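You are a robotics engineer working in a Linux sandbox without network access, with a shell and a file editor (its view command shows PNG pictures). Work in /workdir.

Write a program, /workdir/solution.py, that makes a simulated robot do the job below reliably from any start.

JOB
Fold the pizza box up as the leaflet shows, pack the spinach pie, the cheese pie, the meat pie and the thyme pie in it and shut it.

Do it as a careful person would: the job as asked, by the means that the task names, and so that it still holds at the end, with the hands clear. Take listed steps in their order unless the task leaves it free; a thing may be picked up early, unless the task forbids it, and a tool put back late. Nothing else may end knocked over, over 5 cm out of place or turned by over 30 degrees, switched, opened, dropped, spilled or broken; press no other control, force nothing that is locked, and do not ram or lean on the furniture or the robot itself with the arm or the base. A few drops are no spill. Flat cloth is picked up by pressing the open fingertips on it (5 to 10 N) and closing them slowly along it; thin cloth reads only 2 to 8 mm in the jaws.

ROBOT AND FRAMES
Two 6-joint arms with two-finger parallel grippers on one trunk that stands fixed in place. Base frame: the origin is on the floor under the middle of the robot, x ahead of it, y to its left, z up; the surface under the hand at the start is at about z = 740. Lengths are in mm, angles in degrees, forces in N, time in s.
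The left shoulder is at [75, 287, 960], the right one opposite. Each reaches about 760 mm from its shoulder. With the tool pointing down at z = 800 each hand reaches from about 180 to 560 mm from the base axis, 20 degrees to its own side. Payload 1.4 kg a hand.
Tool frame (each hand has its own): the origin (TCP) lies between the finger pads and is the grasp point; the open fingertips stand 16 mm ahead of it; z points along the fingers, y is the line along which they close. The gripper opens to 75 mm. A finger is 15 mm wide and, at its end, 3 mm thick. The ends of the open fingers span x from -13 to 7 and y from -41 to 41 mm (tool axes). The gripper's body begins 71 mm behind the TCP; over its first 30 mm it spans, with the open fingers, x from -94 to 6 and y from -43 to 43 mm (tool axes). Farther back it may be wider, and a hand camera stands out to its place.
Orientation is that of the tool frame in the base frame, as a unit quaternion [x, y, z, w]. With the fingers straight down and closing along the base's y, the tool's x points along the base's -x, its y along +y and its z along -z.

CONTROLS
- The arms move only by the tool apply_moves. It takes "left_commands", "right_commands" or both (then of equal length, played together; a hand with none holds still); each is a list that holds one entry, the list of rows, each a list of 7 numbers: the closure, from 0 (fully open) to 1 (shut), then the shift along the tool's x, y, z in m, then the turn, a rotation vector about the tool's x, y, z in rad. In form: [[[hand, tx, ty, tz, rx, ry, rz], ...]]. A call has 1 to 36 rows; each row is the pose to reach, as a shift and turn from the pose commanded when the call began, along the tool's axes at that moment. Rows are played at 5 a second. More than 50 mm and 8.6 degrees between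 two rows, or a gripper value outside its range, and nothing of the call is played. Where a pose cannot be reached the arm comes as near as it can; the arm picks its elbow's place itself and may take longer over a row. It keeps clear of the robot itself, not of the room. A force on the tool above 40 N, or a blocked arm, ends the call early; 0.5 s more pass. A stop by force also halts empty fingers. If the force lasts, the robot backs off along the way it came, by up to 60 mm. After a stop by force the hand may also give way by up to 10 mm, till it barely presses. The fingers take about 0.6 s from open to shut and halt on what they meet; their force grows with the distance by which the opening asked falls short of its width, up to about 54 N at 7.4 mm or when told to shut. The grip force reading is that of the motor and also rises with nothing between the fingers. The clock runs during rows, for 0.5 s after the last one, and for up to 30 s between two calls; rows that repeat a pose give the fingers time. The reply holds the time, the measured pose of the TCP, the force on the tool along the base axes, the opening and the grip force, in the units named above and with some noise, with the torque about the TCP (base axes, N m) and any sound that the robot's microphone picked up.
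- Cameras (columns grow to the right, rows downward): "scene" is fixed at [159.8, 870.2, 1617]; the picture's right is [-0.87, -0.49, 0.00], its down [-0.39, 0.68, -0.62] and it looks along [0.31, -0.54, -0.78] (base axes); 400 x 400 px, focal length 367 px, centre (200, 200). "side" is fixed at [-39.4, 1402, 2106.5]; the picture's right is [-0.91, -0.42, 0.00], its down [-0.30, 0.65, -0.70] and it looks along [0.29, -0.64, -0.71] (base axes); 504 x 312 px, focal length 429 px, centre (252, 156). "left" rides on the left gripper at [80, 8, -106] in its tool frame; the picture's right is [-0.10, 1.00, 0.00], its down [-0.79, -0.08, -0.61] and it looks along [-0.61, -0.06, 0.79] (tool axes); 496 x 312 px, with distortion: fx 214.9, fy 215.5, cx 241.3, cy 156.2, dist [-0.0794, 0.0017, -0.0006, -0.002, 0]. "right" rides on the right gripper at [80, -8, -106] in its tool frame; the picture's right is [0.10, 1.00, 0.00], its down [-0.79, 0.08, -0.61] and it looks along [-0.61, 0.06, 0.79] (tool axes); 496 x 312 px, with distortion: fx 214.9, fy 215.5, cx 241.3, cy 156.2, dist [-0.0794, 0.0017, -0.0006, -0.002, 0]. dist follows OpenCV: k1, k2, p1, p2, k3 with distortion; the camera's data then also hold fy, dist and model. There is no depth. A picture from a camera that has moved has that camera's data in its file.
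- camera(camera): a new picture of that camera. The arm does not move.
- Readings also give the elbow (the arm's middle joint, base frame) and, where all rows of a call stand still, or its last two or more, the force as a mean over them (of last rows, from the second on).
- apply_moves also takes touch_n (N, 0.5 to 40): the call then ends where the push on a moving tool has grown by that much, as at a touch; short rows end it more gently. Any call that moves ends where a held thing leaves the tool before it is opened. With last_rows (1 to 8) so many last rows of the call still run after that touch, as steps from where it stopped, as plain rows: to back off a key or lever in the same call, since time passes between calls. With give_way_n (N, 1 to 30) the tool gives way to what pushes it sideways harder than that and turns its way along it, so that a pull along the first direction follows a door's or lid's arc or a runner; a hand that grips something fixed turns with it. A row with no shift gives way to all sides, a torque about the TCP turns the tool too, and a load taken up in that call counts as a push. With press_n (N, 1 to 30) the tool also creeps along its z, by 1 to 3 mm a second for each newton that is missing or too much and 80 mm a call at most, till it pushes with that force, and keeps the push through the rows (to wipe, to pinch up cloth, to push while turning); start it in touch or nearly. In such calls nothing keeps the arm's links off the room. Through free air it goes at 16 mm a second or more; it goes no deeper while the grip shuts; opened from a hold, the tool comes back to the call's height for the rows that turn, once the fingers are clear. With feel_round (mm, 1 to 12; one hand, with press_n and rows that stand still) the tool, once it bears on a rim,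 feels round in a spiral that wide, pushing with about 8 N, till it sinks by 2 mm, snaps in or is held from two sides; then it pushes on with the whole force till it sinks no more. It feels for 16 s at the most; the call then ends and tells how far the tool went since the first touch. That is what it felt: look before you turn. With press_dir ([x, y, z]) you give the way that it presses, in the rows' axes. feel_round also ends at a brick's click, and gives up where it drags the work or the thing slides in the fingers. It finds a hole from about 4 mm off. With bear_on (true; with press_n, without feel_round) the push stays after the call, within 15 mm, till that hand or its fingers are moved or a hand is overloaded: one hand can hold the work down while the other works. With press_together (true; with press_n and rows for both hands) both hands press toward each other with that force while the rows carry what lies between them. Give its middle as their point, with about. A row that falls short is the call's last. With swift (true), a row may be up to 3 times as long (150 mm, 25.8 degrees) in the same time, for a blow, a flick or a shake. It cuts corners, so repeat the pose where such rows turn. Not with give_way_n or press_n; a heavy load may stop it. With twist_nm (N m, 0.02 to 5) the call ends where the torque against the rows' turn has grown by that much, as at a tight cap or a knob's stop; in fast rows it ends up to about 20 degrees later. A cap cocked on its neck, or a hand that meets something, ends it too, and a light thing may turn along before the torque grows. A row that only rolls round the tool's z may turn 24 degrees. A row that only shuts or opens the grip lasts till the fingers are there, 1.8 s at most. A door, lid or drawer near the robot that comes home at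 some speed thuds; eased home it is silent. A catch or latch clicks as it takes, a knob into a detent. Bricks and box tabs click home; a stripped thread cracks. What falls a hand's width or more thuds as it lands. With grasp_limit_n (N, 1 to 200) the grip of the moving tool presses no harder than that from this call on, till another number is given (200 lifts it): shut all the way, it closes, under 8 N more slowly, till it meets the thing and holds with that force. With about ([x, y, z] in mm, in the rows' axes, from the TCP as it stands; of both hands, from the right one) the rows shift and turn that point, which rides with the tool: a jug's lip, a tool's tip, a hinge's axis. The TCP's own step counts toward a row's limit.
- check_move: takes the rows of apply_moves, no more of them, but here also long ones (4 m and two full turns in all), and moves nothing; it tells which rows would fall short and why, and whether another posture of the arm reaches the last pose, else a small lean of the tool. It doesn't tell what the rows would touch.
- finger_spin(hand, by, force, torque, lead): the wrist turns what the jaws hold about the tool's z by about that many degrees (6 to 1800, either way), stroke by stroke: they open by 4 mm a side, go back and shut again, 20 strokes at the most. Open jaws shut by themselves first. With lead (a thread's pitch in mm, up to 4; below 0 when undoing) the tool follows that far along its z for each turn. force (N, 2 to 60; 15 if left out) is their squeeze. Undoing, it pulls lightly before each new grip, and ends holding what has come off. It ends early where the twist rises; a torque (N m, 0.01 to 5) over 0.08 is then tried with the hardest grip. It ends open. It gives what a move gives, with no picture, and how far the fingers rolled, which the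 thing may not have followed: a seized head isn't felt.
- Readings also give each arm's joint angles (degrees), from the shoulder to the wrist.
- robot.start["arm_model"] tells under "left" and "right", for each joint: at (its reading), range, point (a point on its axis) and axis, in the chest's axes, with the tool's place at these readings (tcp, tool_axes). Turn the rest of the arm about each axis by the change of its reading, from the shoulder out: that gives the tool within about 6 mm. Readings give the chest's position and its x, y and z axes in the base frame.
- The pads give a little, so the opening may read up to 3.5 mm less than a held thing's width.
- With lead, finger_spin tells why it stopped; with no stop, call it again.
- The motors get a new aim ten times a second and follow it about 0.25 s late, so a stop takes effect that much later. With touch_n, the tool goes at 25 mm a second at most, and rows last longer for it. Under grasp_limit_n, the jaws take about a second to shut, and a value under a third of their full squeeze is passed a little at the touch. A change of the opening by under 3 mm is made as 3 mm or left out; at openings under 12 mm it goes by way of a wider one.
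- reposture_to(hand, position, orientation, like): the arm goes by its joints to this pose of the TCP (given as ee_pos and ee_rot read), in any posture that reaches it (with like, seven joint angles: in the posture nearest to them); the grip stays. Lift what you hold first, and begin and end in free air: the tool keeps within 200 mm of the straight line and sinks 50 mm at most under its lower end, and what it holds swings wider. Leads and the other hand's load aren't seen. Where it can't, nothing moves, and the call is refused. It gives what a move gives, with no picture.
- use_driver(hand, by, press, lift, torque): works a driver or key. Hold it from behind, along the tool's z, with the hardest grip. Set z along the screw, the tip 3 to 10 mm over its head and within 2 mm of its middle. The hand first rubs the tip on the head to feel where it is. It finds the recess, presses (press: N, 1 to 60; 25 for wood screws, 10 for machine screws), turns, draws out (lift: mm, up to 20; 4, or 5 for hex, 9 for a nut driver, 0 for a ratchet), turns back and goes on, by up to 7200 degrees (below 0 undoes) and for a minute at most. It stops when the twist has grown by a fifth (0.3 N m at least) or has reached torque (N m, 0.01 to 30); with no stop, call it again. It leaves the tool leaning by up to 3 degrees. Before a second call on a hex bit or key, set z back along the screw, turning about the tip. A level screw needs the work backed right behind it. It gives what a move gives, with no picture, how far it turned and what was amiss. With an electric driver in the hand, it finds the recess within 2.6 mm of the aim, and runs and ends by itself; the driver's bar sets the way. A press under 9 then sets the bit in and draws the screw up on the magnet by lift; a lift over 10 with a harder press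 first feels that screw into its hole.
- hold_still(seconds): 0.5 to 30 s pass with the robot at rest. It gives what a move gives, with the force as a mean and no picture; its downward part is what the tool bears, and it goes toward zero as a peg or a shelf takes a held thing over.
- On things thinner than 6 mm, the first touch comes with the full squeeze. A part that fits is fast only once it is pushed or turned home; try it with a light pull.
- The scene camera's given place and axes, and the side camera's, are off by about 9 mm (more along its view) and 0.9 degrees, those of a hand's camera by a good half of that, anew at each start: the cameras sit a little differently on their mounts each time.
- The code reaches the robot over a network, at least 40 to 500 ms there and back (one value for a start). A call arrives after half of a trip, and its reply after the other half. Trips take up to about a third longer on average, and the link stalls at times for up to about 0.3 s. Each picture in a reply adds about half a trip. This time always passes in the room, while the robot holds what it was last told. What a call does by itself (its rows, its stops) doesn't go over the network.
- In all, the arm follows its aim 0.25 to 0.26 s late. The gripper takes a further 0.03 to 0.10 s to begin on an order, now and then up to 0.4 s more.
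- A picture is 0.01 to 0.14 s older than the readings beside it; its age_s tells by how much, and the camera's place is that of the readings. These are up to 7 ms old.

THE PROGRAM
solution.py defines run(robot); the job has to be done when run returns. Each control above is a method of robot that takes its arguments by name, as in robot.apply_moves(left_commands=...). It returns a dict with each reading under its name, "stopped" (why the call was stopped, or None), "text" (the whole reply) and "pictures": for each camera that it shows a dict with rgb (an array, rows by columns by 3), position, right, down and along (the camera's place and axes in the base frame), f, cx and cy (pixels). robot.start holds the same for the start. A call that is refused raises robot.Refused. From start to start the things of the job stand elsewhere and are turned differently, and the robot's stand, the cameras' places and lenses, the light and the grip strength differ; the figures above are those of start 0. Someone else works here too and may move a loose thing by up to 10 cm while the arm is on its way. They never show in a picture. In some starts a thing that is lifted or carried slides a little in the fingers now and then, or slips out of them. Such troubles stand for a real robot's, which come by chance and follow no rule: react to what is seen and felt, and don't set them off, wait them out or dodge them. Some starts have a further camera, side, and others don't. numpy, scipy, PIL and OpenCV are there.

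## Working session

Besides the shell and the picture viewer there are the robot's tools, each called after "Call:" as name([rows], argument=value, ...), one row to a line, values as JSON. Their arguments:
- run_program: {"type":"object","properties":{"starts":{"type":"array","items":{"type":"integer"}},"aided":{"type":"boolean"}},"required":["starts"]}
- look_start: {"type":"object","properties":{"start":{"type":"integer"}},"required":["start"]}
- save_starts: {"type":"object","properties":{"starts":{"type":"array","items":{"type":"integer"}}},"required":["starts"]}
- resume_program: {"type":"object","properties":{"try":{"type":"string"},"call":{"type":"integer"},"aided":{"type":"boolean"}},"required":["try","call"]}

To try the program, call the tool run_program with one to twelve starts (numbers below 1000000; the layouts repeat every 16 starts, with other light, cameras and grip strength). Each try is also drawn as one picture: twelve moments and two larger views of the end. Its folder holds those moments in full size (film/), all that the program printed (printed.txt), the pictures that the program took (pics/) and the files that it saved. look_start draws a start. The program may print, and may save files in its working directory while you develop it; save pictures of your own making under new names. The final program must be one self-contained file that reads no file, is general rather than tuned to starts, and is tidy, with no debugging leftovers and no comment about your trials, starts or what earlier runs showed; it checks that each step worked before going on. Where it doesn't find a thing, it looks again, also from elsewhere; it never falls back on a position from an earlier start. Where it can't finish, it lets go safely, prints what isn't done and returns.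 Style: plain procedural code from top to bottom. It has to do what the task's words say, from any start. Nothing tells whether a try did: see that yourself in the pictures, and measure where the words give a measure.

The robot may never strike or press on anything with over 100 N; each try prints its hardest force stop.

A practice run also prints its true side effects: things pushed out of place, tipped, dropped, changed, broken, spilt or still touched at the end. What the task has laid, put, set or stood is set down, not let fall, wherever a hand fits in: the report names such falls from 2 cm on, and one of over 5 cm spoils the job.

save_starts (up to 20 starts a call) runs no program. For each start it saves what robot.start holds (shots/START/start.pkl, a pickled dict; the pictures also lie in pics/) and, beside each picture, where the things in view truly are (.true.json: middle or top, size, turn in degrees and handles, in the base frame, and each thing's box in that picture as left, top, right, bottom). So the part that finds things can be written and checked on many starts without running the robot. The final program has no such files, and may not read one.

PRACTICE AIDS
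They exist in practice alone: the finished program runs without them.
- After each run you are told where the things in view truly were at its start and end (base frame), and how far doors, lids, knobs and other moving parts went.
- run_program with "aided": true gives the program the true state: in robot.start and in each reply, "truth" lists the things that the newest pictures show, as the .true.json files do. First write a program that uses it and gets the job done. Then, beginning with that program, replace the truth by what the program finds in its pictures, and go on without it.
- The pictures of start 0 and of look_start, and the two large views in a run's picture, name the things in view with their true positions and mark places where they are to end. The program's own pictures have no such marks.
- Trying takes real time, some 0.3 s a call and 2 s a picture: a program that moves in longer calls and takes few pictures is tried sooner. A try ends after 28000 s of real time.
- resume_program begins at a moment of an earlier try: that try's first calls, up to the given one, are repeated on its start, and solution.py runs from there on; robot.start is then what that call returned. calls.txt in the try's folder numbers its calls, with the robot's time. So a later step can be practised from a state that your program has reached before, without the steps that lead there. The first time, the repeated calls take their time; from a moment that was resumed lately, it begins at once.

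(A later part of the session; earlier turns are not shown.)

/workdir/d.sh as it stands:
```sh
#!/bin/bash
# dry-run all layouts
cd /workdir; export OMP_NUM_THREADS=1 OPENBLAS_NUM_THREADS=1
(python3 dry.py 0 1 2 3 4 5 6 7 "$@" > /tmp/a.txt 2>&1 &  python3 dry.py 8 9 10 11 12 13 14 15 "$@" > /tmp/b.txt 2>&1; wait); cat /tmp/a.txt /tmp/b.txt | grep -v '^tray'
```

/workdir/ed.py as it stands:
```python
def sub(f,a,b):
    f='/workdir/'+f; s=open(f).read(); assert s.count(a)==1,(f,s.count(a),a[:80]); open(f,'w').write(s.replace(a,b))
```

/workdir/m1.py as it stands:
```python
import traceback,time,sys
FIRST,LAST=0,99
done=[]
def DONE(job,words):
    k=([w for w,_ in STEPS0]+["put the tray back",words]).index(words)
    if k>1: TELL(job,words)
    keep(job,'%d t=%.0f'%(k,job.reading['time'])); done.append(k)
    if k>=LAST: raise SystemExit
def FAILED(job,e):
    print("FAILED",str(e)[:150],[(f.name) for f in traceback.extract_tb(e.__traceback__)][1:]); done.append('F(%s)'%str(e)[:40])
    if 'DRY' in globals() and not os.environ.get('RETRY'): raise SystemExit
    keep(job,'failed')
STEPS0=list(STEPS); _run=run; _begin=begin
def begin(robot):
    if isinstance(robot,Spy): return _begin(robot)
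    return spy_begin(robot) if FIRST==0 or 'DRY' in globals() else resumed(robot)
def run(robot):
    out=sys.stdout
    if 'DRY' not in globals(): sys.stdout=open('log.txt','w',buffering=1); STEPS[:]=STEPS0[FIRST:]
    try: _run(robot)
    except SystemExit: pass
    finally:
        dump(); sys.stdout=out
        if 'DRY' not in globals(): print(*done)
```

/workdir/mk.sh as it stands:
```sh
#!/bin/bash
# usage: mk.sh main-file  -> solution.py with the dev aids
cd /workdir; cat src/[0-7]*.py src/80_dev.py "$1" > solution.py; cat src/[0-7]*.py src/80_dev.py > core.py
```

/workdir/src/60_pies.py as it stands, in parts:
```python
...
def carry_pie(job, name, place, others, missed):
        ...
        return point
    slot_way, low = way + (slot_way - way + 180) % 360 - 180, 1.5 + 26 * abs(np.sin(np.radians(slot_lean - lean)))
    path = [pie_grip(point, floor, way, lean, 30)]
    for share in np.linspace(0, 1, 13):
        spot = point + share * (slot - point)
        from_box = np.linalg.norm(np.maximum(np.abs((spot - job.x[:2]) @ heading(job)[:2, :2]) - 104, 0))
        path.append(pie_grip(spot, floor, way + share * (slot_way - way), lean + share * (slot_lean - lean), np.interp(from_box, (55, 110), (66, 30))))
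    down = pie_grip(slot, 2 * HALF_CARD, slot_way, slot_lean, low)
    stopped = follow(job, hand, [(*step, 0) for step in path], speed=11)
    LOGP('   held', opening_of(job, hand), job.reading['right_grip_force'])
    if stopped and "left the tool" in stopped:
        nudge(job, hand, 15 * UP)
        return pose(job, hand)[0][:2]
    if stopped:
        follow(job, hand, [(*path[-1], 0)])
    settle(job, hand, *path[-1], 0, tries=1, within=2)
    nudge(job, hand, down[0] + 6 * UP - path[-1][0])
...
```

```bash
cd /workdir; python3 - <<'E'
from ed import sub
sub('src/60_pies.py','[(*step, 0) for step in path], speed=11)','[(*step, 0) for step in path], speed=11, leeway=True)')
E
sed -n 30,70p dry.py | cut -c1-260; ./mk.sh m1.py; ./d.sh
```

```text
    G['carry_pie']=carry
    G['TRUE']=lambda *a:''
    if '-vv' not in sys.argv: G['LOGP']=lambda *a,**k:None
    END={0:-280,1:-428,6:-478,8:-378,15:-415,10:-410,11:-437,3:-437}.get(st,C0[1]-150)
    SEED=int(os.environ.get('SEED',0)); rng=np.random.default_rng(SEED*100+st)
    if SEED:
        _b=G['begin']
        def begin(r):
            j=_b(r)
            for h in G['HANDS']: j.x[G['PART'][h]]+=rng.normal(size=28)*G['ARM_SPREAD']*0.8
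            return j
        G['begin']=begin
        _u=G['unsettle']
        def unsettle(j,a,b):
            if a>=4: j.x[:3]+=np.clip(rng.normal(size=3),-1.7,1.7)*(a*0.9,a*0.6,b*0.7)
        G['unsettle']=unsettle
    EDGE={0:262,1:292,2:275,3:338,4:180,5:130,6:150,7:190,8:135,9:190,10:235,11:200,12:185,13:280,14:250,15:275}[st]
    G['touch_down']=lambda job,hand,p,R,o,h:G['follow'](job,hand,[(p,R,o)]) or (p[0]>EDGE and p[1]>END)
    if '-vv' in sys.argv: G['TELL']=lambda job,tag,hand=None,only=None:(hand and tag[:4] not in('back','lid ')) or print('  ',tag,G['est'](job))
    if '-w' in sys.argv:
        _ch=G['choose']
        def why(job,hand,poses):
            q=G['MID_JOINTS']*1.0; fr=G['panel_frames'](job.x[:17]); out=[]
            for p,R,o in poses:
                q2,miss=G['inverse'](job.arm[hand],job.x[G['PART'][hand]],p,R,q)
                if miss>1: return out+['unreachable %.0f q %s'%(miss,np.round(q2))]
                q=q2; lim=job.arm[hand].range; tl=np.minimum(q-lim[:,0],lim[:,1]-q)
                c=G['clearance'](job,hand,q,o,fr); r=ROOM[0]
                out.append('j%d:%.0f el%.0f c%d:%.0f'%(tl.argmin(),tl.min(),q[2],np.argmin(r),c))
            return out
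        def choose(job,hand,styles,poses_of,enough=20):
            s=_ch(job,hand,styles,poses_of,enough)
            if s is None or os.environ.get('IN') in [f.name for f in traceback.extract_stack()]:
                print(' style',s,'at',job.x[:3])
                for st in list(styles)[:int(os.environ.get("NS",12))]: print('  ',st,why(job,hand,poses_of(st)))
            return s
        G['choose']=choose
    _sb=G['spy_begin']
    class R:
        start=lib0.load(st); Refused=Exception
        start['truth']=list(lib0.truth(st).values())
0 ok 1002s/8c; 1 ok 1124s/9c; 2 ok 1118s/9c; 3 ok 1107s/11c; 4 ok 988s/7c; 5 ok 998s/10c; 6 ok 1050s/8c; 7 ok 1022s/7c; 8 ok 1042s/8c; 9 ok 985s/8c; 10 ok 1065s/9c; 11 ok 1081s/9c; 12 ok 1002s/8c; 13 ok 1100s/10c; 14 ok 1066s/9c; 15 ok 1097s/8c; 
```

Call:
run_program(starts=[96,97,98,99,100,101,102,103,104,105,110,117])

```text
start 96: the program ran to its end; ended at 1503 s after 1177 calls; force stops 0; side effects: none; picture: runs/076_start96/film.png
truly, at the start (base frame, mm): pizza box middle [440.0, 317.0, 741.0], turned 1.0 degrees; spinach pie middle [497.0, -156.0, 754.0], turned -17.0 degrees; pizza box inside top [440.0, 318.0, 743.0], turned 1.0 degrees; cheese pie middle [600.0, -104.0, 753.0], turned 155.0 degrees; meat pie middle [568.0, -188.0, 753.0], turned -26.0 degrees; thyme pie middle [527.0, -76.0, 753.0], turned -13.0 degrees; pizza box left front ear middle [319.0, 187.0, 741.0], turned to -0.0 degrees (shut 90.0, open 0.0); pizza box wall top middle [443.0, 158.0, 741.0], turned to -0.0 degrees (shut 90.0, open 0.0); pizza box inner wall middle [443.0, 129.0, 741.0], turned to 0.0 degrees (shut 90.0, open 0.0); pizza box front wall middle [442.0, 188.0, 741.0], turned to -0.0 degrees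 (shut 90.0, open 0.0); pizza box left side middle [317.0, 315.0, 741.0], turned to 0.0 degrees (shut 90.0, open 0.0); pizza box right front ear middle [565.0, 191.0, 741.0], turned to -0.0 degrees (shut 90.0, open 0.0); pizza box left back ear middle [315.0, 442.0, 741.0], turned to 0.0 degrees (shut 90.0, open 0.0); pizza box right side middle [563.0, 319.0, 741.0], turned to 0.0 degrees (shut 90.0, open 0.0); pizza box back wall middle [438.0, 445.0, 741.0], turned to -0.0 degrees (shut 90.0, open 0.0); red tin middle [510.0, -680.0, 760.0], turned -96.0 degrees
truly, at the end (base frame, mm): pizza box middle [392.0, 119.0, 741.0], turned 7.0 degrees; pizza box inside top [391.0, 121.0, 743.0], turned 7.0 degrees; cheese pie middle [347.0, 151.0, 752.0], turned -169.0 degrees; meat pie middle [428.0, 88.0, 752.0], turned 51.0 degrees; thyme pie middle [357.0, 79.0, 752.0], turned 23.0 degrees; pizza box back wall middle [379.0, 221.0, 768.0], turned to 87.7 degrees (shut 90.0, open 0.0); pizza box left back ear middle [313.0, 209.0, 768.0], turned to 89.5 degrees (shut 90.0, open 0.0); pizza box right back ear middle [447.0, 225.0, 768.0], turned to 89.5 degrees (shut 90.0, open 0.0); pizza box lid middle [391.0, 126.0, 793.0], turned to 93.1 degrees (shut 90.0, open 0.0); pizza box left lid wing middle [300.0, 112.0, 772.0], turned to 89.4 degrees (shut 90.0, open 0.0); pizza box right lid wing middle [480.0, 133.0, 772.0], turned to 95.7 degrees (shut 90.0, open 0.0); pizza box left side middle [296.0, 107.0, 768.0], turned to 89.6 degrees (shut 90.0, open 0.0); pizza box right side middle [488.0, 130.0, 768.0], turned to 89.6 degrees (shut 90.0, open 0.0); small baking tin middle [546.0, -142.0, 746.0], turned -21.0 degrees; red tin middle [510.0, -680.0, 760.0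], turned -96.0 degrees; pizza box wall top middle [403.0, 21.0, 794.0], turned to 92.6 degrees (shut 90.0, open 0.0)
truly, parts that move: pizza box left front ear turns from 90 (shut) to 0 (open) degrees: -0 at the start, -2.1 to 145.5 on the way, 89.6 at the end; pizza box wall top turns from 90 (shut) to 0 (open) degrees: -0 at the start, -0.3 to 97 on the way, 92.6 at the end; pizza box inner wall turns from 90 (shut) to 0 (open) degrees: 0 at the start, 0 to 110 on the way, 86.6 at the end; pizza box front wall turns from 90 (shut) to 0 (open) degrees: -0 at the start, -0.3 to 90.5 on the way, 89.5 at the end; pizza box left side turns from 90 (shut) to 0 (open) degrees: 0 at the start, 0 to 119.3 on the way, 89.6 at the end; pizza box right front ear turns from 90 (shut) to 0 (open) degrees: -0 at the start, -36.9 to 145.8 on the way, 89.6 at the end; pizza box left back ear turns from 90 (shut) to 0 (open) degrees: 0 at the start, 0 to 144.7 on the way, 89.5 at the end; pizza box right side turns from 90 (shut) to 0 (open) degrees: 0 at the start, 0 to 150.2 on the way, 89.6 at the end
0 1 2 3 4 5 6 7 8 9 10

start 97: the program ran to its end; ended at 1752 s after 1318 calls; force stops 0; side effects: none; picture: runs/076_start97/film.png
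truly, at the start (base frame, mm): pizza box middle [502.0, 288.0, 741.0], turned 18.0 degrees; spinach pie middle [506.0, -128.0, 754.0], turned 96.0 degrees; pizza box inside top [502.0, 289.0, 743.0], turned 18.0 degrees; cheese pie middle [418.0, -53.0, 753.0], turned -92.0 degrees; meat pie middle [508.0, -49.0, 753.0], turned 87.0 degrees; thyme pie middle [421.0, -130.0, 753.0], turned 100.0 degrees; pizza box left side middle [385.0, 249.0, 741.0], turned to 0.0 degrees (shut 90.0, open 0.0); pizza box left front ear middle [425.0, 128.0, 741.0], turned to -0.0 degrees (shut 90.0, open 0.0); pizza box left back ear middle [345.0, 370.0, 741.0], turned to 0.0 degrees (shut 90.0, open 0.0); pizza box front wall middle [542.0, 166.0, 741.0], turned to -0.0 degrees (shut 90.0, open 0.0); pizza box wall top middle [552.0, 137.0, 741.0], turned to -0.0 degrees (shut 90.0, open 0.0); pizza box inner wall middle [561.0, 110.0, 741.0], turned to 0.0 degrees (shut 90.0, open 0.0); pizza box back wall middle [462.0, 409.0, 741.0], turned to -0.0 degrees (shut 90.0, open 0.0); pizza box right side middle [619.0, 326.0, 741.0], turned to 0.0 degrees (shut 90.0, open 0.0); red tin middle [510.0, -730.0, 760.0], turned -96.0 degrees; pizza box left lid wing middle [315.0, 494.0, 741.0], turned to 0.0 degrees (shut 90.0, open 0.0)
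truly, at the end (base frame, mm): pizza box middle [407.0, 135.0, 741.0], turned 7.0 degrees; spinach pie middle [433.0, 176.0, 753.0], turned -127.0 degrees; pizza box inside top [407.0, 137.0, 743.0], turned 7.0 degrees; cheese pie middle [364.0, 165.0, 752.0], turned -100.0 degrees; meat pie middle [444.0, 102.0, 752.0], turned 52.0 degrees; thyme pie middle [372.0, 94.0, 752.0], turned 153.0 degrees; pizza box back wall middle [394.0, 237.0, 768.0], turned to 87.6 degrees (shut 90.0, open 0.0); pizza box left back ear middle [328.0, 224.0, 768.0], turned to 89.5 degrees (shut 90.0, open 0.0); pizza box right back ear middle [461.0, 242.0, 768.0], turned to 89.5 degrees (shut 90.0, open 0.0); pizza box lid middle [406.0, 143.0, 794.0], turned to 92.8 degrees (shut 90.0, open 0.0); pizza box left lid wing middle [316.0, 127.0, 773.0], turned to 89.5 degrees (shut 90.0, open 0.0); pizza box left side middle [312.0, 123.0, 768.0], turned to 89.6 degrees (shut 90.0, open 0.0); pizza box right lid wing middle [498.0, 151.0, 773.0], turned to 89.7 degrees (shut 90.0, open 0.0); pizza box right side middle [503.0, 148.0, 768.0], turned to 89.6 degrees (shut 90.0, open 0.0); small baking tin middle [479.0, -87.0, 746.0], turned 92.0 degrees; pizza box wall top middle [420.0, 38.0, 794.0], turned to 92.8 degrees (shut 90.0, open 0.0)
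truly, parts that move: pizza box left side turns from 90 (shut) to 0 (open) degrees: 0 at the start, 0 to 120.7 on the way, 89.6 at the end; pizza box left front ear turns from 90 (shut) to 0 (open) degrees: -0 at the start, -0 to 145 on the way, 89.6 at the end; pizza box left back ear turns from 90 (shut) to 0 (open) degrees: 0 at the start, -0.2 to 145.2 on the way, 89.5 at the end; pizza box front wall turns from 90 (shut) to 0 (open) degrees: -0 at the start, -1.9 to 90.5 on the way, 89.5 at the end; pizza box wall top turns from 90 (shut) to 0 (open) degrees: -0 at the start, -0.3 to 96.8 on the way, 92.8 at the end; pizza box inner wall turns from 90 (shut) to 0 (open) degrees: 0 at the start, 0 to 111 on the way, 86.4 at the end; pizza box back wall turns from 90 (shut) to 0 (open) degrees: -0 at the start, -1.2 to 87.7 on the way, 87.6 at the end; pizza box right side turns from 90 (shut) to 0 (open) degrees: 0 at the start, 0 to 150.5 on the way, 89.6 at the end
0 1 2 3 4 5 6 7 8 9 10

start 98: the program ran to its end; ended at 1613 s after 1339 calls; force stops 0; side effects: none; picture: runs/076_start98/film.png
truly, at the start (base frame, mm): pizza box middle [499.0, 130.0, 741.0], turned 15.0 degrees; spinach pie middle [522.0, -225.0, 754.0], turned 98.0 degrees; pizza box inside top [499.0, 132.0, 743.0], turned 15.0 degrees; cheese pie middle [433.0, -152.0, 753.0], turned -90.0 degrees; meat pie middle [523.0, -146.0, 753.0], turned 89.0 degrees; thyme pie middle [438.0, -230.0, 753.0], turned 102.0 degrees; pizza box left side middle [380.0, 98.0, 741.0], turned to 0.0 degrees (shut 90.0, open 0.0); pizza box left back ear middle [347.0, 221.0, 741.0], turned to 0.0 degrees (shut 90.0, open 0.0); pizza box left front ear middle [414.0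, -25.0, 741.0], turned to -0.0 degrees (shut 90.0, open 0.0); pizza box back wall middle [466.0, 254.0, 741.0], turned to -0.0 degrees (shut 90.0, open 0.0); pizza box left lid wing middle [323.0, 346.0, 741.0], turned to 0.0 degrees (shut 90.0, open 0.0); pizza box front wall middle [533.0, 6.0, 741.0], turned to -0.0 degrees (shut 90.0, open 0.0); pizza box wall top middle [541.0, -22.0, 741.0], turned to -0.0 degrees (shut 90.0, open 0.0); pizza box lid middle [433.0, 373.0, 741.0], turned to 0.0 degrees (shut 90.0, open 0.0); pizza box inner wall middle [549.0, -51.0, 741.0], turned to 0.0 degrees (shut 90.0, open 0.0); pizza box right side middle [618.0, 163.0, 741.0], turned to 0.0 degrees (shut 90.0, open 0.0)
truly, at the end (base frame, mm): pizza box middle [402.0, 112.0, 741.0], turned 7.0 degrees; spinach pie middle [427.0, 148.0, 753.0], turned -130.0 degrees; pizza box inside top [401.0, 113.0, 743.0], turned 7.0 degrees; cheese pie middle [358.0, 143.0, 752.0], turned -83.0 degrees; meat pie middle [438.0, 78.0, 752.0], turned 53.0 degrees; thyme pie middle [369.0, 72.0, 752.0], turned 109.0 degrees; pizza box back wall middle [389.0, 214.0, 768.0], turned to 87.7 degrees (shut 90.0, open 0.0); pizza box left back ear middle [323.0, 201.0, 768.0], turned to 89.5 degrees (shut 90.0, open 0.0); pizza box right back ear middle [457.0, 218.0, 768.0], turned to 89.5 degrees (shut 90.0, open 0.0); small baking tin middle [486.0, -194.0, 746.0], turned 92.0 degrees; pizza box lid middle [401.0, 119.0, 793.0], turned to 93.2 degrees (shut 90.0, open 0.0); pizza box left lid wing middle [310.0, 104.0, 772.0], turned to 89.7 degrees (shut 90.0, open 0.0); pizza box right lid wing middle [493.0, 127.0, 772.0], turned to 90.1 degrees (shut 90.0, open 0.0); pizza box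 left side middle [306.0, 100.0, 768.0], turned to 89.6 degrees (shut 90.0, open 0.0); pizza box right side middle [498.0, 124.0, 768.0], turned to 89.6 degrees (shut 90.0, open 0.0); pizza box wall top middle [414.0, 14.0, 795.0], turned to 90.1 degrees (shut 90.0, open 0.0)
truly, parts that move: pizza box left side turns from 90 (shut) to 0 (open) degrees: 0 at the start, 0 to 117.3 on the way, 89.6 at the end; pizza box left back ear turns from 90 (shut) to 0 (open) degrees: 0 at the start, 0 to 144.7 on the way, 89.5 at the end; pizza box left front ear turns from 90 (shut) to 0 (open) degrees: -0 at the start, -1.4 to 145.5 on the way, 89.6 at the end; pizza box back wall turns from 90 (shut) to 0 (open) degrees: -0 at the start, -1.6 to 87.7 on the way, 87.7 at the end; pizza box left lid wing turns from 90 (shut) to 0 (open) degrees: 0 at the start, 0 to 156.4 on the way, 89.7 at the end; pizza box front wall turns from 90 (shut) to 0 (open) degrees: -0 at the start, -1.2 to 90.5 on the way, 89.5 at the end; pizza box wall top turns from 90 (shut) to 0 (open) degrees: -0 at the start, -0.3 to 96.2 on the way, 90.1 at the end; pizza box lid turns from 90 (shut) to 0 (open) degrees: 0 at the start, -1.9 to 93.4 on the way, 93.2 at the end
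0 1 2 3 4 5 6 7 8 9 10

start 99: the program ran to its end; ended at 1338 s after 1104 calls; force stops 0; side effects: none; picture: runs/076_start99/film.png
truly, at the start (base frame, mm): pizza box middle [456.0, 164.0, 741.0], turned -1.0 degrees; spinach pie middle [664.0, -340.0, 754.0], turned 28.0 degrees; pizza box inside top [456.0, 166.0, 743.0], turned -1.0 degrees; cheese pie middle [701.0, -231.0, 753.0], turned -160.0 degrees; meat pie middle [738.0, -313.0, 753.0], turned 19.0 degrees; thyme pie middle [630.0, -262.0, 753.0], turned 32.0 degrees; pizza box left front ear middle [332.0, 38.0, 741.0], turned to -0.0 degrees (shut 90.0, open 0.0); pizza box left side middle [333.0, 166.0, 741.0], turned to -0.0 degrees (shut 90.0, open 0.0); pizza box front wall middle [455.0, 36.0, 741.0], turned to -0.0 degrees (shut 90.0, open 0.0); pizza box wall top middle [454.0, 6.0, 741.0], turned to -0.0 degrees (shut 90.0, open 0.0); pizza box inner wall middle [454.0, -23.0, 741.0], turned to 0.0 degrees (shut 90.0, open 0.0); pizza box left back ear middle [335.0, 294.0, 741.0], turned to 0.0 degrees (shut 90.0, open 0.0); pizza box right front ear middle [578.0, 35.0, 741.0], turned to -0.0 degrees (shut 90.0, open 0.0); pizza box back wall middle [458.0, 293.0, 741.0], turned to -0.0 degrees (shut 90.0, open 0.0); pizza box right side middle [579.0, 163.0, 741.0], turned to 0.0 degrees (shut 90.0, open 0.0); pizza box left lid wing middle [346.0, 421.0, 741.0], turned to 0.0 degrees (shut 90.0, open 0.0)
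truly, at the end (base frame, mm): pizza box middle [401.0, 124.0, 741.0], turned 0.0 degrees; spinach pie middle [659.0, -350.0, 754.0], turned 29.0 degrees; pizza box inside top [401.0, 125.0, 743.0], turned 0.0 degrees; cheese pie middle [695.0, -241.0, 753.0], turned -160.0 degrees; meat pie middle [732.0, -323.0, 753.0], turned 19.0 degrees; thyme pie middle [625.0, -273.0, 753.0], turned 32.0 degrees; pizza box lid middle [403.0, 375.0, 741.0], turned to 0.0 degrees (shut 90.0, open 0.0); pizza box left lid wing middle [290.0, 379.0, 742.0], turned to 0.0 degrees (shut 90.0, open 0.0); pizza box lid flap middle [404.0, 494.0, 742.0], turned to 0.0 degrees (shut 90.0, open 0.0); pizza box left back ear middle [324.0, 225.0, 776.0], turned to 84.8 degrees (shut 90.0, open 0.0); pizza box right lid wing middle [516.0, 378.0, 742.0], turned to 0.3 degrees (shut 90.0, open 0.0); pizza box back wall middle [402.0, 252.0, 741.0], turned to -0.0 degrees (shut 90.0, open 0.0); pizza box right back ear middle [477.0, 224.0, 775.0], turned to 85.1 degrees (shut 90.0, open 0.0); pizza box left side middle [296.0, 125.0, 767.0], turned to 70.6 degrees (shut 90.0, open 0.0); pizza box right side middle [504.0, 123.0, 767.0], turned to 75.1 degrees (shut 90.0, open 0.0); small baking tin middle [678.0, -297.0, 746.0], turned 24.0 degrees
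truly, parts that move: pizza box left front ear turns from 90 (shut) to 0 (open) degrees: -0 at the start, -1.4 to 170.8 on the way, 101.3 at the end; pizza box left side turns from 90 (shut) to 0 (open) degrees: -0 at the start, -0.1 to 121.5 on the way, 70.6 at the end; pizza box front wall turns from 90 (shut) to 0 (open) degrees: -0 at the start, -0.8 to 90.6 on the way, 47.8 at the end; pizza box wall top turns from 90 (shut) to 0 (open) degrees: -0 at the start, -6.1 to 72.7 on the way, 14.8 at the end; pizza box inner wall turns from 90 (shut) to 0 (open) degrees: 0 at the start, 0 to 132.8 on the way, 77.1 at the end; pizza box left back ear turns from 90 (shut) to 0 (open) degrees: 0 at the start, 0 to 144.4 on the way, 84.8 at the end; pizza box right front ear turns from 90 (shut) to 0 (open) degrees: -0 at the start, -35.3 to 146.6 on the way, 87.5 at the end; pizza box back wall turns from 90 (shut) to 0 (open) degrees: -0 at the start, -1.2 to 4 on the way, -0 at the end
0 1 2 3 F(the front wall's tabs do not click home) F(the inner wall does not go down) F(the front wall's tabs do not click home) F(the inner wall does not go down) F(the inner wall does not go down) 9

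start 100: the program ran to its end; ended at 1635 s after 1056 calls; force stops 0; side effects: none; picture: runs/076_start100/film.png
truly, at the start (base frame, mm): pizza box middle [386.0, 135.0, 741.0], turned 20.0 degrees; spinach pie middle [414.0, -330.0, 754.0], turned 28.0 degrees; pizza box inside top [385.0, 137.0, 743.0], turned 20.0 degrees; cheese pie middle [451.0, -221.0, 753.0], turned -160.0 degrees; meat pie middle [487.0, -303.0, 753.0], turned 19.0 degrees; thyme pie middle [380.0, -252.0, 753.0], turned 32.0 degrees; pizza box left side middle [271.0, 92.0, 741.0], turned to 0.0 degrees (shut 90.0, open 0.0); pizza box left front ear middle [315.0, -27.0, 741.0], turned to -0.0 degrees (shut 90.0, open 0.0); pizza box front wall middle [431.0, 15.0, 741.0], turned to -0.0 degrees (shut 90.0, open 0.0); pizza box left back ear middle [226.0, 212.0, 741.0], turned to 0.0 degrees (shut 90.0, open 0.0); pizza box wall top middle [441.0, -13.0, 741.0], turned to -0.0 degrees (shut 90.0, open 0.0); small baking tin middle [434.0, -278.0, 746.0], turned 24.0 degrees; pizza box inner wall middle [451.0, -41.0, 741.0], turned to 0.0 degrees (shut 90.0, open 0.0); pizza box back wall middle [341.0, 255.0, 741.0], turned to -0.0 degrees (shut 90.0, open 0.0); pizza box right side middle [502.0, 178.0, 741.0], turned to 0.0 degrees (shut 90.0, open 0.0); pizza box right front ear middle [546.0, 58.0, 741.0], turned to -0.0 degrees (shut 90.0, open 0.0)
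truly, at the end (base frame, mm): pizza box middle [389.0, 121.0, 741.0], turned 7.0 degrees; pizza box inside top [388.0, 123.0, 743.0], turned 7.0 degrees; small baking tin middle [433.0, -278.0, 746.0], turned 24.0 degrees; pizza box back wall middle [376.0, 223.0, 768.0], turned to 87.7 degrees (shut 90.0, open 0.0); pizza box left back ear middle [310.0, 211.0, 768.0], turned to 89.5 degrees (shut 90.0, open 0.0); pizza box right back ear middle [443.0, 227.0, 768.0], turned to 89.5 degrees (shut 90.0, open 0.0); pizza box lid middle [388.0, 128.0, 793.0], turned to 93.1 degrees (shut 90.0, open 0.0); pizza box left lid wing middle [297.0, 114.0, 772.0], turned to 89.5 degrees (shut 90.0, open 0.0); pizza box right lid wing middle [480.0, 136.0, 772.0], turned to 88.4 degrees (shut 90.0, open 0.0); pizza box left side middle [293.0, 109.0, 768.0], turned to 89.7 degrees (shut 90.0, open 0.0); pizza box right side middle [485.0, 133.0, 768.0], turned to 89.7 degrees (shut 90.0, open 0.0); pizza box wall top middle [401.0, 23.0, 794.0], turned to 94.4 degrees (shut 90.0, open 0.0); pizza box lid flap middle [400.0, 32.0, 770.0], turned to 86.7 degrees (shut 90.0, open 0.0); pizza box inner wall middle [400.0, 27.0, 768.0], turned to 84.8 degrees (shut 90.0, open 0.0); box leaflet middle [699.0, 185.0, 873.0], turned -92.0 degrees; pizza box left front ear middle [334.0, 15.0, 768.0], turned to 89.6 degrees (shut 90.0, open 0.0)
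truly, parts that move: pizza box left side turns from 90 (shut) to 0 (open) degrees: 0 at the start, 0 to 139.3 on the way, 89.7 at the end; pizza box left front ear turns from 90 (shut) to 0 (open) degrees: -0 at the start, -6.9 to 145.4 on the way, 89.6 at the end; pizza box front wall turns from 90 (shut) to 0 (open) degrees: -0 at the start, -0.4 to 90.5 on the way, 89.5 at the end; pizza box left back ear turns from 90 (shut) to 0 (open) degrees: 0 at the start, -7.1 to 145 on the way, 89.5 at the end; pizza box wall top turns from 90 (shut) to 0 (open) degrees: -0 at the start, -0.3 to 97.2 on the way, 94.4 at the end; pizza box inner wall turns from 90 (shut) to 0 (open) degrees: 0 at the start, 0 to 99.6 on the way, 84.8 at the end; pizza box back wall turns from 90 (shut) to 0 (open) degrees: -0 at the start, -0.7 to 87.7 on the way, 87.7 at the end; pizza box right side turns from 90 (shut) to 0 (open) degrees: 0 at the start, 0 to 149.4 on the way, 89.7 at the end
0 1 2 3 4 5 6 7 8 9 10

start 101: the program ran to its end; ended at 1385 s after 1221 calls; force stops 1, the hardest at 40 N; side effects: none; picture: runs/076_start101/film.png
truly, at the start (base frame, mm): pizza box middle [290.0, 152.0, 741.0], turned 6.0 degrees; spinach pie middle [331.0, -185.0, 754.0], turned -139.0 degrees; pizza box inside top [290.0, 154.0, 743.0], turned 6.0 degrees; cheese pie middle [319.0, -300.0, 753.0], turned 33.0 degrees; meat pie middle [265.0, -228.0, 753.0], turned -148.0 degrees; thyme pie middle [382.0, -253.0, 753.0], turned -135.0 degrees; pizza box front wall middle [303.0, 25.0, 741.0], turned to -0.0 degrees (shut 90.0, open 0.0); pizza box wall top middle [306.0, -5.0, 741.0], turned to -0.0 degrees (shut 90.0, open 0.0); small baking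 tin middle [323.0, -241.0, 746.0], turned -143.0 degrees; pizza box inner wall middle [309.0, -34.0, 741.0], turned to 0.0 degrees (shut 90.0, open 0.0); pizza box left front ear middle [181.0, 13.0, 741.0], turned to -0.0 degrees (shut 90.0, open 0.0); pizza box right front ear middle [426.0, 38.0, 741.0], turned to -0.0 degrees (shut 90.0, open 0.0); pizza box left side middle [168.0, 140.0, 741.0], turned to 0.0 degrees (shut 90.0, open 0.0); pizza box right side middle [413.0, 165.0, 741.0], turned to 0.0 degrees (shut 90.0, open 0.0); pizza box back wall middle [278.0, 280.0, 741.0], turned to -0.0 degrees (shut 90.0, open 0.0); pizza box left back ear middle [155.0, 267.0, 741.0], turned to 0.0 degrees (shut 90.0, open 0.0)
truly, at the end (base frame, mm): pizza box middle [380.0, 120.0, 741.0], turned 6.0 degrees; spinach pie middle [407.0, 157.0, 753.0], turned -127.0 degrees; pizza box inside top [379.0, 122.0, 743.0], turned 6.0 degrees; cheese pie middle [337.0, 153.0, 752.0], turned 84.0 degrees; meat pie middle [416.0, 90.0, 752.0], turned -41.0 degrees; thyme pie middle [343.0, 80.0, 752.0], turned -111.0 degrees; small baking tin middle [323.0, -241.0, 746.0], turned -143.0 degrees; pizza box back wall middle [369.0, 222.0, 768.0], turned to 87.7 degrees (shut 90.0, open 0.0); pizza box right back ear middle [437.0, 225.0, 768.0], turned to 89.5 degrees (shut 90.0, open 0.0); pizza box lid middle [379.0, 127.0, 791.0], turned to 94.2 degrees (shut 90.0, open 0.0); pizza box left lid wing middle [287.0, 115.0, 770.0], turned to 89.4 degrees (shut 90.0, open 0.0); pizza box right lid wing middle [471.0, 133.0, 770.0], turned to 89.9 degrees (shut 90.0, open 0.0); pizza box left side middle [284.0, 110.0, 768.0], turned to 89.9 degrees (shut 90.0, open 0.0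); pizza box right side middle [476.0, 130.0, 768.0], turned to 89.8 degrees (shut 90.0, open 0.0); pizza box wall top middle [389.0, 22.0, 794.0], turned to 94.2 degrees (shut 90.0, open 0.0); pizza box inner wall middle [389.0, 26.0, 768.0], turned to 85.0 degrees (shut 90.0, open 0.0)
truly, parts that move: pizza box front wall turns from 90 (shut) to 0 (open) degrees: -0 at the start, -0.1 to 90.5 on the way, 89.5 at the end; pizza box wall top turns from 90 (shut) to 0 (open) degrees: -0 at the start, -0.3 to 97.1 on the way, 94.2 at the end; pizza box inner wall turns from 90 (shut) to 0 (open) degrees: 0 at the start, 0 to 109.8 on the way, 85 at the end; pizza box left front ear turns from 90 (shut) to 0 (open) degrees: -0 at the start, -11 to 145.2 on the way, 89.6 at the end; pizza box right front ear turns from 90 (shut) to 0 (open) degrees: -0 at the start, -37.1 to 145.7 on the way, 89.6 at the end; pizza box left side turns from 90 (shut) to 0 (open) degrees: 0 at the start, 0 to 141.3 on the way, 89.9 at the end; pizza box right side turns from 90 (shut) to 0 (open) degrees: 0 at the start, 0 to 150.2 on the way, 89.8 at the end; pizza box back wall turns from 90 (shut) to 0 (open) degrees: -0 at the start, -0.8 to 87.7 on the way, 87.7 at the end
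0 1 2 3 4 F(left hand would fall short: row 8, 9 (ro) 5 6 7 8 9 10

start 102: the program ran to its end; ended at 1679 s after 1234 calls; force stops 0; side effects: none; picture: runs/076_start102/film.png
truly, at the start (base frame, mm): pizza box middle [338.0, 367.0, 741.0], turned 17.0 degrees; spinach pie middle [380.0, -98.0, 754.0], turned 47.0 degrees; pizza box inside top [338.0, 368.0, 743.0], turned 17.0 degrees; cheese pie middle [380.0, 18.0, 753.0], turned -141.0 degrees; meat pie middle [441.0, -48.0, 753.0], turned 38.0 degrees; thyme pie middle [323.0, -35.0, 753.0], turned 51.0 degrees; pizza box left front ear middle [258.0, 209.0, 741.0], turned to -0.0 degrees (shut 90.0, open 0.0); pizza box wall top middle [385.0, 215.0, 741.0], turned to -0.0 degrees (shut 90.0, open 0.0); pizza box inner wall middle [393.0, 187.0, 741.0], turned to -0.0 degrees (shut 90.0, open 0.0); pizza box front wall middle [376.0, 244.0, 741.0], turned to -0.0 degrees (shut 90.0, open 0.0); pizza box left side middle [221.0, 331.0, 741.0], turned to 0.0 degrees (shut 90.0, open 0.0); red tin middle [410.0, -680.0, 760.0], turned -96.0 degrees; small baking tin middle [382.0, -42.0, 746.0], turned 43.0 degrees; pizza box right front ear middle [493.0, 281.0, 741.0], turned to -0.0 degrees (shut 90.0, open 0.0); pizza box right side middle [456.0, 403.0, 741.0], turned to 0.0 degrees (shut 90.0, open 0.0); pizza box left back ear middle [184.0, 453.0, 741.0], turned to 0.0 degrees (shut 90.0, open 0.0)
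truly, at the end (base frame, mm): pizza box middle [383.0, 233.0, 741.0], turned 5.0 degrees; pizza box inside top [383.0, 235.0, 743.0], turned 5.0 degrees; meat pie middle [419.0, 199.0, 752.0], turned 49.0 degrees; pizza box back wall middle [373.0, 335.0, 768.0], turned to 87.6 degrees (shut 90.0, open 0.0); pizza box left back ear middle [307.0, 325.0, 768.0], turned to 89.5 degrees (shut 90.0, open 0.0); pizza box right back ear middle [441.0, 337.0, 768.0], turned to 89.5 degrees (shut 90.0, open 0.0); pizza box lid middle [382.0, 240.0, 794.0], turned to 92.8 degrees (shut 90.0, open 0.0); pizza box left lid wing middle [291.0, 228.0, 773.0], turned to 89.8 degrees (shut 90.0, open 0.0); pizza box left side middle [287.0, 224.0, 768.0], turned to 89.7 degrees (shut 90.0, open 0.0); pizza box right lid wing middle [474.0, 245.0, 773.0], turned to 89.5 degrees (shut 90.0, open 0.0); pizza box right side middle [479.0, 242.0, 768.0], turned to 89.6 degrees (shut 90.0, open 0.0); pizza box wall top middle [392.0, 135.0, 794.0], turned to 93.4 degrees (shut 90.0, open 0.0); pizza box lid flap middle [391.0, 143.0, 771.0], turned to 86.9 degrees (shut 90.0, open 0.0); pizza box inner wall middle [391.0, 139.0, 768.0], turned to 85.8 degrees (shut 90.0, open 0.0); pizza box front wall middle [392.0, 132.0, 768.0], turned to 89.5 degrees (shut 90.0, open 0.0); pizza box right front ear middle [459.0, 141.0, 768.0], turned to 89.6 degrees (shut 90.0, open 0.0)
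truly, parts that move: pizza box left front ear turns from 90 (shut) to 0 (open) degrees: -0 at the start, -10.6 to 144.8 on the way, 89.6 at the end; pizza box wall top turns from 90 (shut) to 0 (open) degrees: -0 at the start, -0.3 to 97.1 on the way, 93.4 at the end; pizza box inner wall turns from 90 (shut) to 0 (open) degrees: -0 at the start, -0 to 109.6 on the way, 85.8 at the end; pizza box front wall turns from 90 (shut) to 0 (open) degrees: -0 at the start, -0.6 to 90.6 on the way, 89.5 at the end; pizza box left side turns from 90 (shut) to 0 (open) degrees: 0 at the start, 0 to 141.1 on the way, 89.7 at the end; pizza box right front ear turns from 90 (shut) to 0 (open) degrees: -0 at the start, -11 to 145.8 on the way, 89.6 at the end; pizza box right side turns from 90 (shut) to 0 (open) degrees: 0 at the start, 0 to 143.2 on the way, 89.6 at the end; pizza box left back ear turns from 90 (shut) to 0 (open) degrees: 0 at the start, -10.9 to 145.1 on the way, 89.5 at the end
0 1 2 3 4 5 6 7 8 9 10

start 103: the program ran to its end; ended at 1388 s after 1158 calls; force stops 0; side effects: none; picture: runs/076_start103/film.png
truly, at the start (base frame, mm): pizza box middle [378.0, 158.0, 741.0], turned -20.0 degrees; spinach pie middle [419.0, -172.0, 754.0], turned -114.0 degrees; pizza box inside top [378.0, 160.0, 743.0], turned -20.0 degrees; cheese pie middle [457.0, -281.0, 753.0], turned 58.0 degrees; meat pie middle [377.0, -238.0, 753.0], turned -123.0 degrees; thyme pie middle [494.0, -212.0, 753.0], turned -110.0 degrees; pizza box front wall middle [335.0, 37.0, 741.0], turned to -0.0 degrees (shut 90.0, open 0.0); small baking tin middle [436.0, -225.0, 746.0], turned -118.0 degrees; pizza box wall top middle [325.0, 9.0, 741.0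], turned to -0.0 degrees (shut 90.0, open 0.0); pizza box left front ear middle [219.0, 79.0, 741.0], turned to -0.0 degrees (shut 90.0, open 0.0); pizza box left side middle [262.0, 199.0, 741.0], turned to 0.0 degrees (shut 90.0, open 0.0); pizza box inner wall middle [315.0, -19.0, 741.0], turned to 0.0 degrees (shut 90.0, open 0.0); pizza box right front ear middle [451.0, -4.0, 741.0], turned to -0.0 degrees (shut 90.0, open 0.0); pizza box right side middle [494.0, 117.0, 741.0], turned to 0.0 degrees (shut 90.0, open 0.0); pizza box back wall middle [421.0, 279.0, 741.0], turned to -0.0 degrees (shut 90.0, open 0.0); pizza box left back ear middle [305.0, 319.0, 741.0], turned to 0.0 degrees (shut 90.0, open 0.0)
truly, at the end (base frame, mm): pizza box middle [394.0, 111.0, 741.0], turned 5.0 degrees; spinach pie middle [418.0, 144.0, 753.0], turned -134.0 degrees; cheese pie middle [353.0, 143.0, 752.0], turned 77.0 degrees; meat pie middle [427.0, 75.0, 752.0], turned -130.0 degrees; thyme pie middle [358.0, 71.0, 752.0], turned -75.0 degrees; pizza box back wall middle [384.0, 213.0, 768.0], turned to 87.7 degrees (shut 90.0, open 0.0); small baking tin middle [437.0, -230.0, 746.0], turned -118.0 degrees; pizza box left back ear middle [317.0, 202.0, 768.0], turned to 89.5 degrees (shut 90.0, open 0.0); pizza box lid middle [393.0, 118.0, 791.0], turned to 94.2 degrees (shut 90.0, open 0.0); pizza box left lid wing middle [301.0, 106.0, 770.0], turned to 89.3 degrees (shut 90.0, open 0.0); pizza box left side middle [297.0, 102.0, 768.0], turned to 89.7 degrees (shut 90.0, open 0.0); pizza box right lid wing middle [485.0, 123.0, 770.0], turned to 88.1 degrees (shut 90.0, open 0.0); pizza box right side middle [490.0, 120.0, 768.0], turned to 89.7 degrees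 (shut 90.0, open 0.0); pizza box wall top middle [403.0, 13.0, 794.0], turned to 93.9 degrees (shut 90.0, open 0.0); pizza box lid flap middle [402.0, 21.0, 766.0], turned to 85.6 degrees (shut 90.0, open 0.0); pizza box inner wall middle [402.0, 16.0, 768.0], turned to 85.3 degrees (shut 90.0, open 0.0)
truly, parts that move: pizza box front wall turns from 90 (shut) to 0 (open) degrees: -0 at the start, -0.2 to 90.6 on the way, 89.5 at the end; pizza box wall top turns from 90 (shut) to 0 (open) degrees: -0 at the start, -0.3 to 97.5 on the way, 93.9 at the end; pizza box left front ear turns from 90 (shut) to 0 (open) degrees: -0 at the start, -10.2 to 145.3 on the way, 89.6 at the end; pizza box left side turns from 90 (shut) to 0 (open) degrees: 0 at the start, 0 to 140.9 on the way, 89.7 at the end; pizza box inner wall turns from 90 (shut) to 0 (open) degrees: 0 at the start, 0 to 109 on the way, 85.3 at the end; pizza box right front ear turns from 90 (shut) to 0 (open) degrees: -0 at the start, -4.6 to 145.7 on the way, 89.6 at the end; pizza box right side turns from 90 (shut) to 0 (open) degrees: 0 at the start, 0 to 137.8 on the way, 89.7 at the end; pizza box back wall turns from 90 (shut) to 0 (open) degrees: -0 at the start, -0.5 to 87.7 on the way, 87.7 at the end
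0 1 2 3 4 5 6 7 8 9 10

start 104: the program ran to its end; ended at 1581 s after 1202 calls; force stops 1, the hardest at 40 N; side effects: none; picture: runs/076_start104/film.png
truly, at the start (base frame, mm): pizza box middle [335.0, 235.0, 741.0], turned 23.0 degrees; spinach pie middle [466.0, -114.0, 754.0], turned 140.0 degrees; pizza box inside top [335.0, 236.0, 743.0], turned 23.0 degrees; cheese pie middle [351.0, -122.0, 753.0], turned -48.0 degrees; meat pie middle [413.0, -57.0, 753.0], turned 131.0 degrees; thyme pie middle [407.0, -176.0, 753.0], turned 144.0 degrees; pizza box left front ear middle [272.0, 69.0, 741.0], turned to -0.0 degrees (shut 90.0, open 0.0); pizza box front wall middle [385.0, 116.0, 741.0], turned to -0.0 degrees (shut 90.0, open 0.0); pizza box wall top middle [397.0, 89.0, 741.0], turned to -0.0 degrees (shut 90.0, open 0.0); pizza box left side middle [222.0, 187.0, 741.0], turned to 0.0 degrees (shut 90.0, open 0.0); pizza box inner wall middle [408.0, 62.0, 741.0], turned to -0.0 degrees (shut 90.0, open 0.0); small baking tin middle [410.0, -116.0, 746.0], turned 136.0 degrees; pizza box right front ear middle [498.0, 165.0, 741.0], turned to -0.0 degrees (shut 90.0, open 0.0); pizza box right side middle [449.0, 283.0, 741.0], turned to 0.0 degrees (shut 90.0, open 0.0); pizza box left back ear middle [172.0, 304.0, 741.0], turned to 0.0 degrees (shut 90.0, open 0.0); pizza box back wall middle [285.0, 353.0, 741.0], turned to -0.0 degrees (shut 90.0, open 0.0)
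truly, at the end (base frame, mm): pizza box middle [391.0, 145.0, 741.0], turned 8.0 degrees; spinach pie middle [421.0, 179.0, 753.0], turned 174.0 degrees; pizza box inside top [391.0, 147.0, 743.0], turned 8.0 degrees; cheese pie middle [346.0, 177.0, 752.0], turned 5.0 degrees; meat pie middle [428.0, 114.0, 752.0], turned 140.0 degrees; thyme pie middle [354.0, 102.0, 752.0], turned -163.0 degrees; pizza box back wall middle [378.0, 247.0, 768.0], turned to 87.7 degrees (shut 90.0, open 0.0); pizza box left back ear middle [312.0, 234.0, 768.0], turned to 89.5 degrees (shut 90.0, open 0.0); pizza box right back ear middle [445.0, 252.0, 768.0], turned to 89.5 degrees (shut 90.0, open 0.0); pizza box lid middle [390.0, 152.0, 793.0], turned to 93.4 degrees (shut 90.0, open 0.0); pizza box left lid wing middle [300.0, 137.0, 772.0], turned to 89.9 degrees (shut 90.0, open 0.0); pizza box right lid wing middle [482.0, 161.0, 772.0], turned to 89.2 degrees (shut 90.0, open 0.0); pizza box left side middle [295.0, 132.0, 768.0], turned to 89.7 degrees (shut 90.0, open 0.0); small baking tin middle [414.0, -120.0, 746.0], turned 136.0 degrees; pizza box right side middle [487.0, 158.0, 768.0], turned to 89.7 degrees (shut 90.0, open 0.0); box leaflet middle [646.0, 257.0, 873.0], turned -98.0 degrees
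truly, parts that move: pizza box left front ear turns from 90 (shut) to 0 (open) degrees: -0 at the start, -6.8 to 145.1 on the way, 89.6 at the end; pizza box front wall turns from 90 (shut) to 0 (open) degrees: -0 at the start, -0.6 to 90.5 on the way, 89.5 at the end; pizza box wall top turns from 90 (shut) to 0 (open) degrees: -0 at the start, -0.3 to 97.3 on the way, 94.3 at the end; pizza box left side turns from 90 (shut) to 0 (open) degrees: 0 at the start, 0 to 139.2 on the way, 89.7 at the end; pizza box inner wall turns from 90 (shut) to 0 (open) degrees: -0 at the start, -0 to 109.4 on the way, 84.9 at the end; pizza box right front ear turns from 90 (shut) to 0 (open) degrees: -0 at the start, -18.5 to 145.5 on the way, 89.6 at the end; pizza box right side turns from 90 (shut) to 0 (open) degrees: 0 at the start, 0 to 145.7 on the way, 89.7 at the end; pizza box left back ear turns from 90 (shut) to 0 (open) degrees: 0 at the start, -6.9 to 144.1 on the way, 89.5 at the end
0 1 2 3 4 5 6 7 8 9 10

start 105: the program ran to its end; ended at 1791 s after 1177 calls; force stops 0; side effects: none; picture: runs/076_start105/film.png
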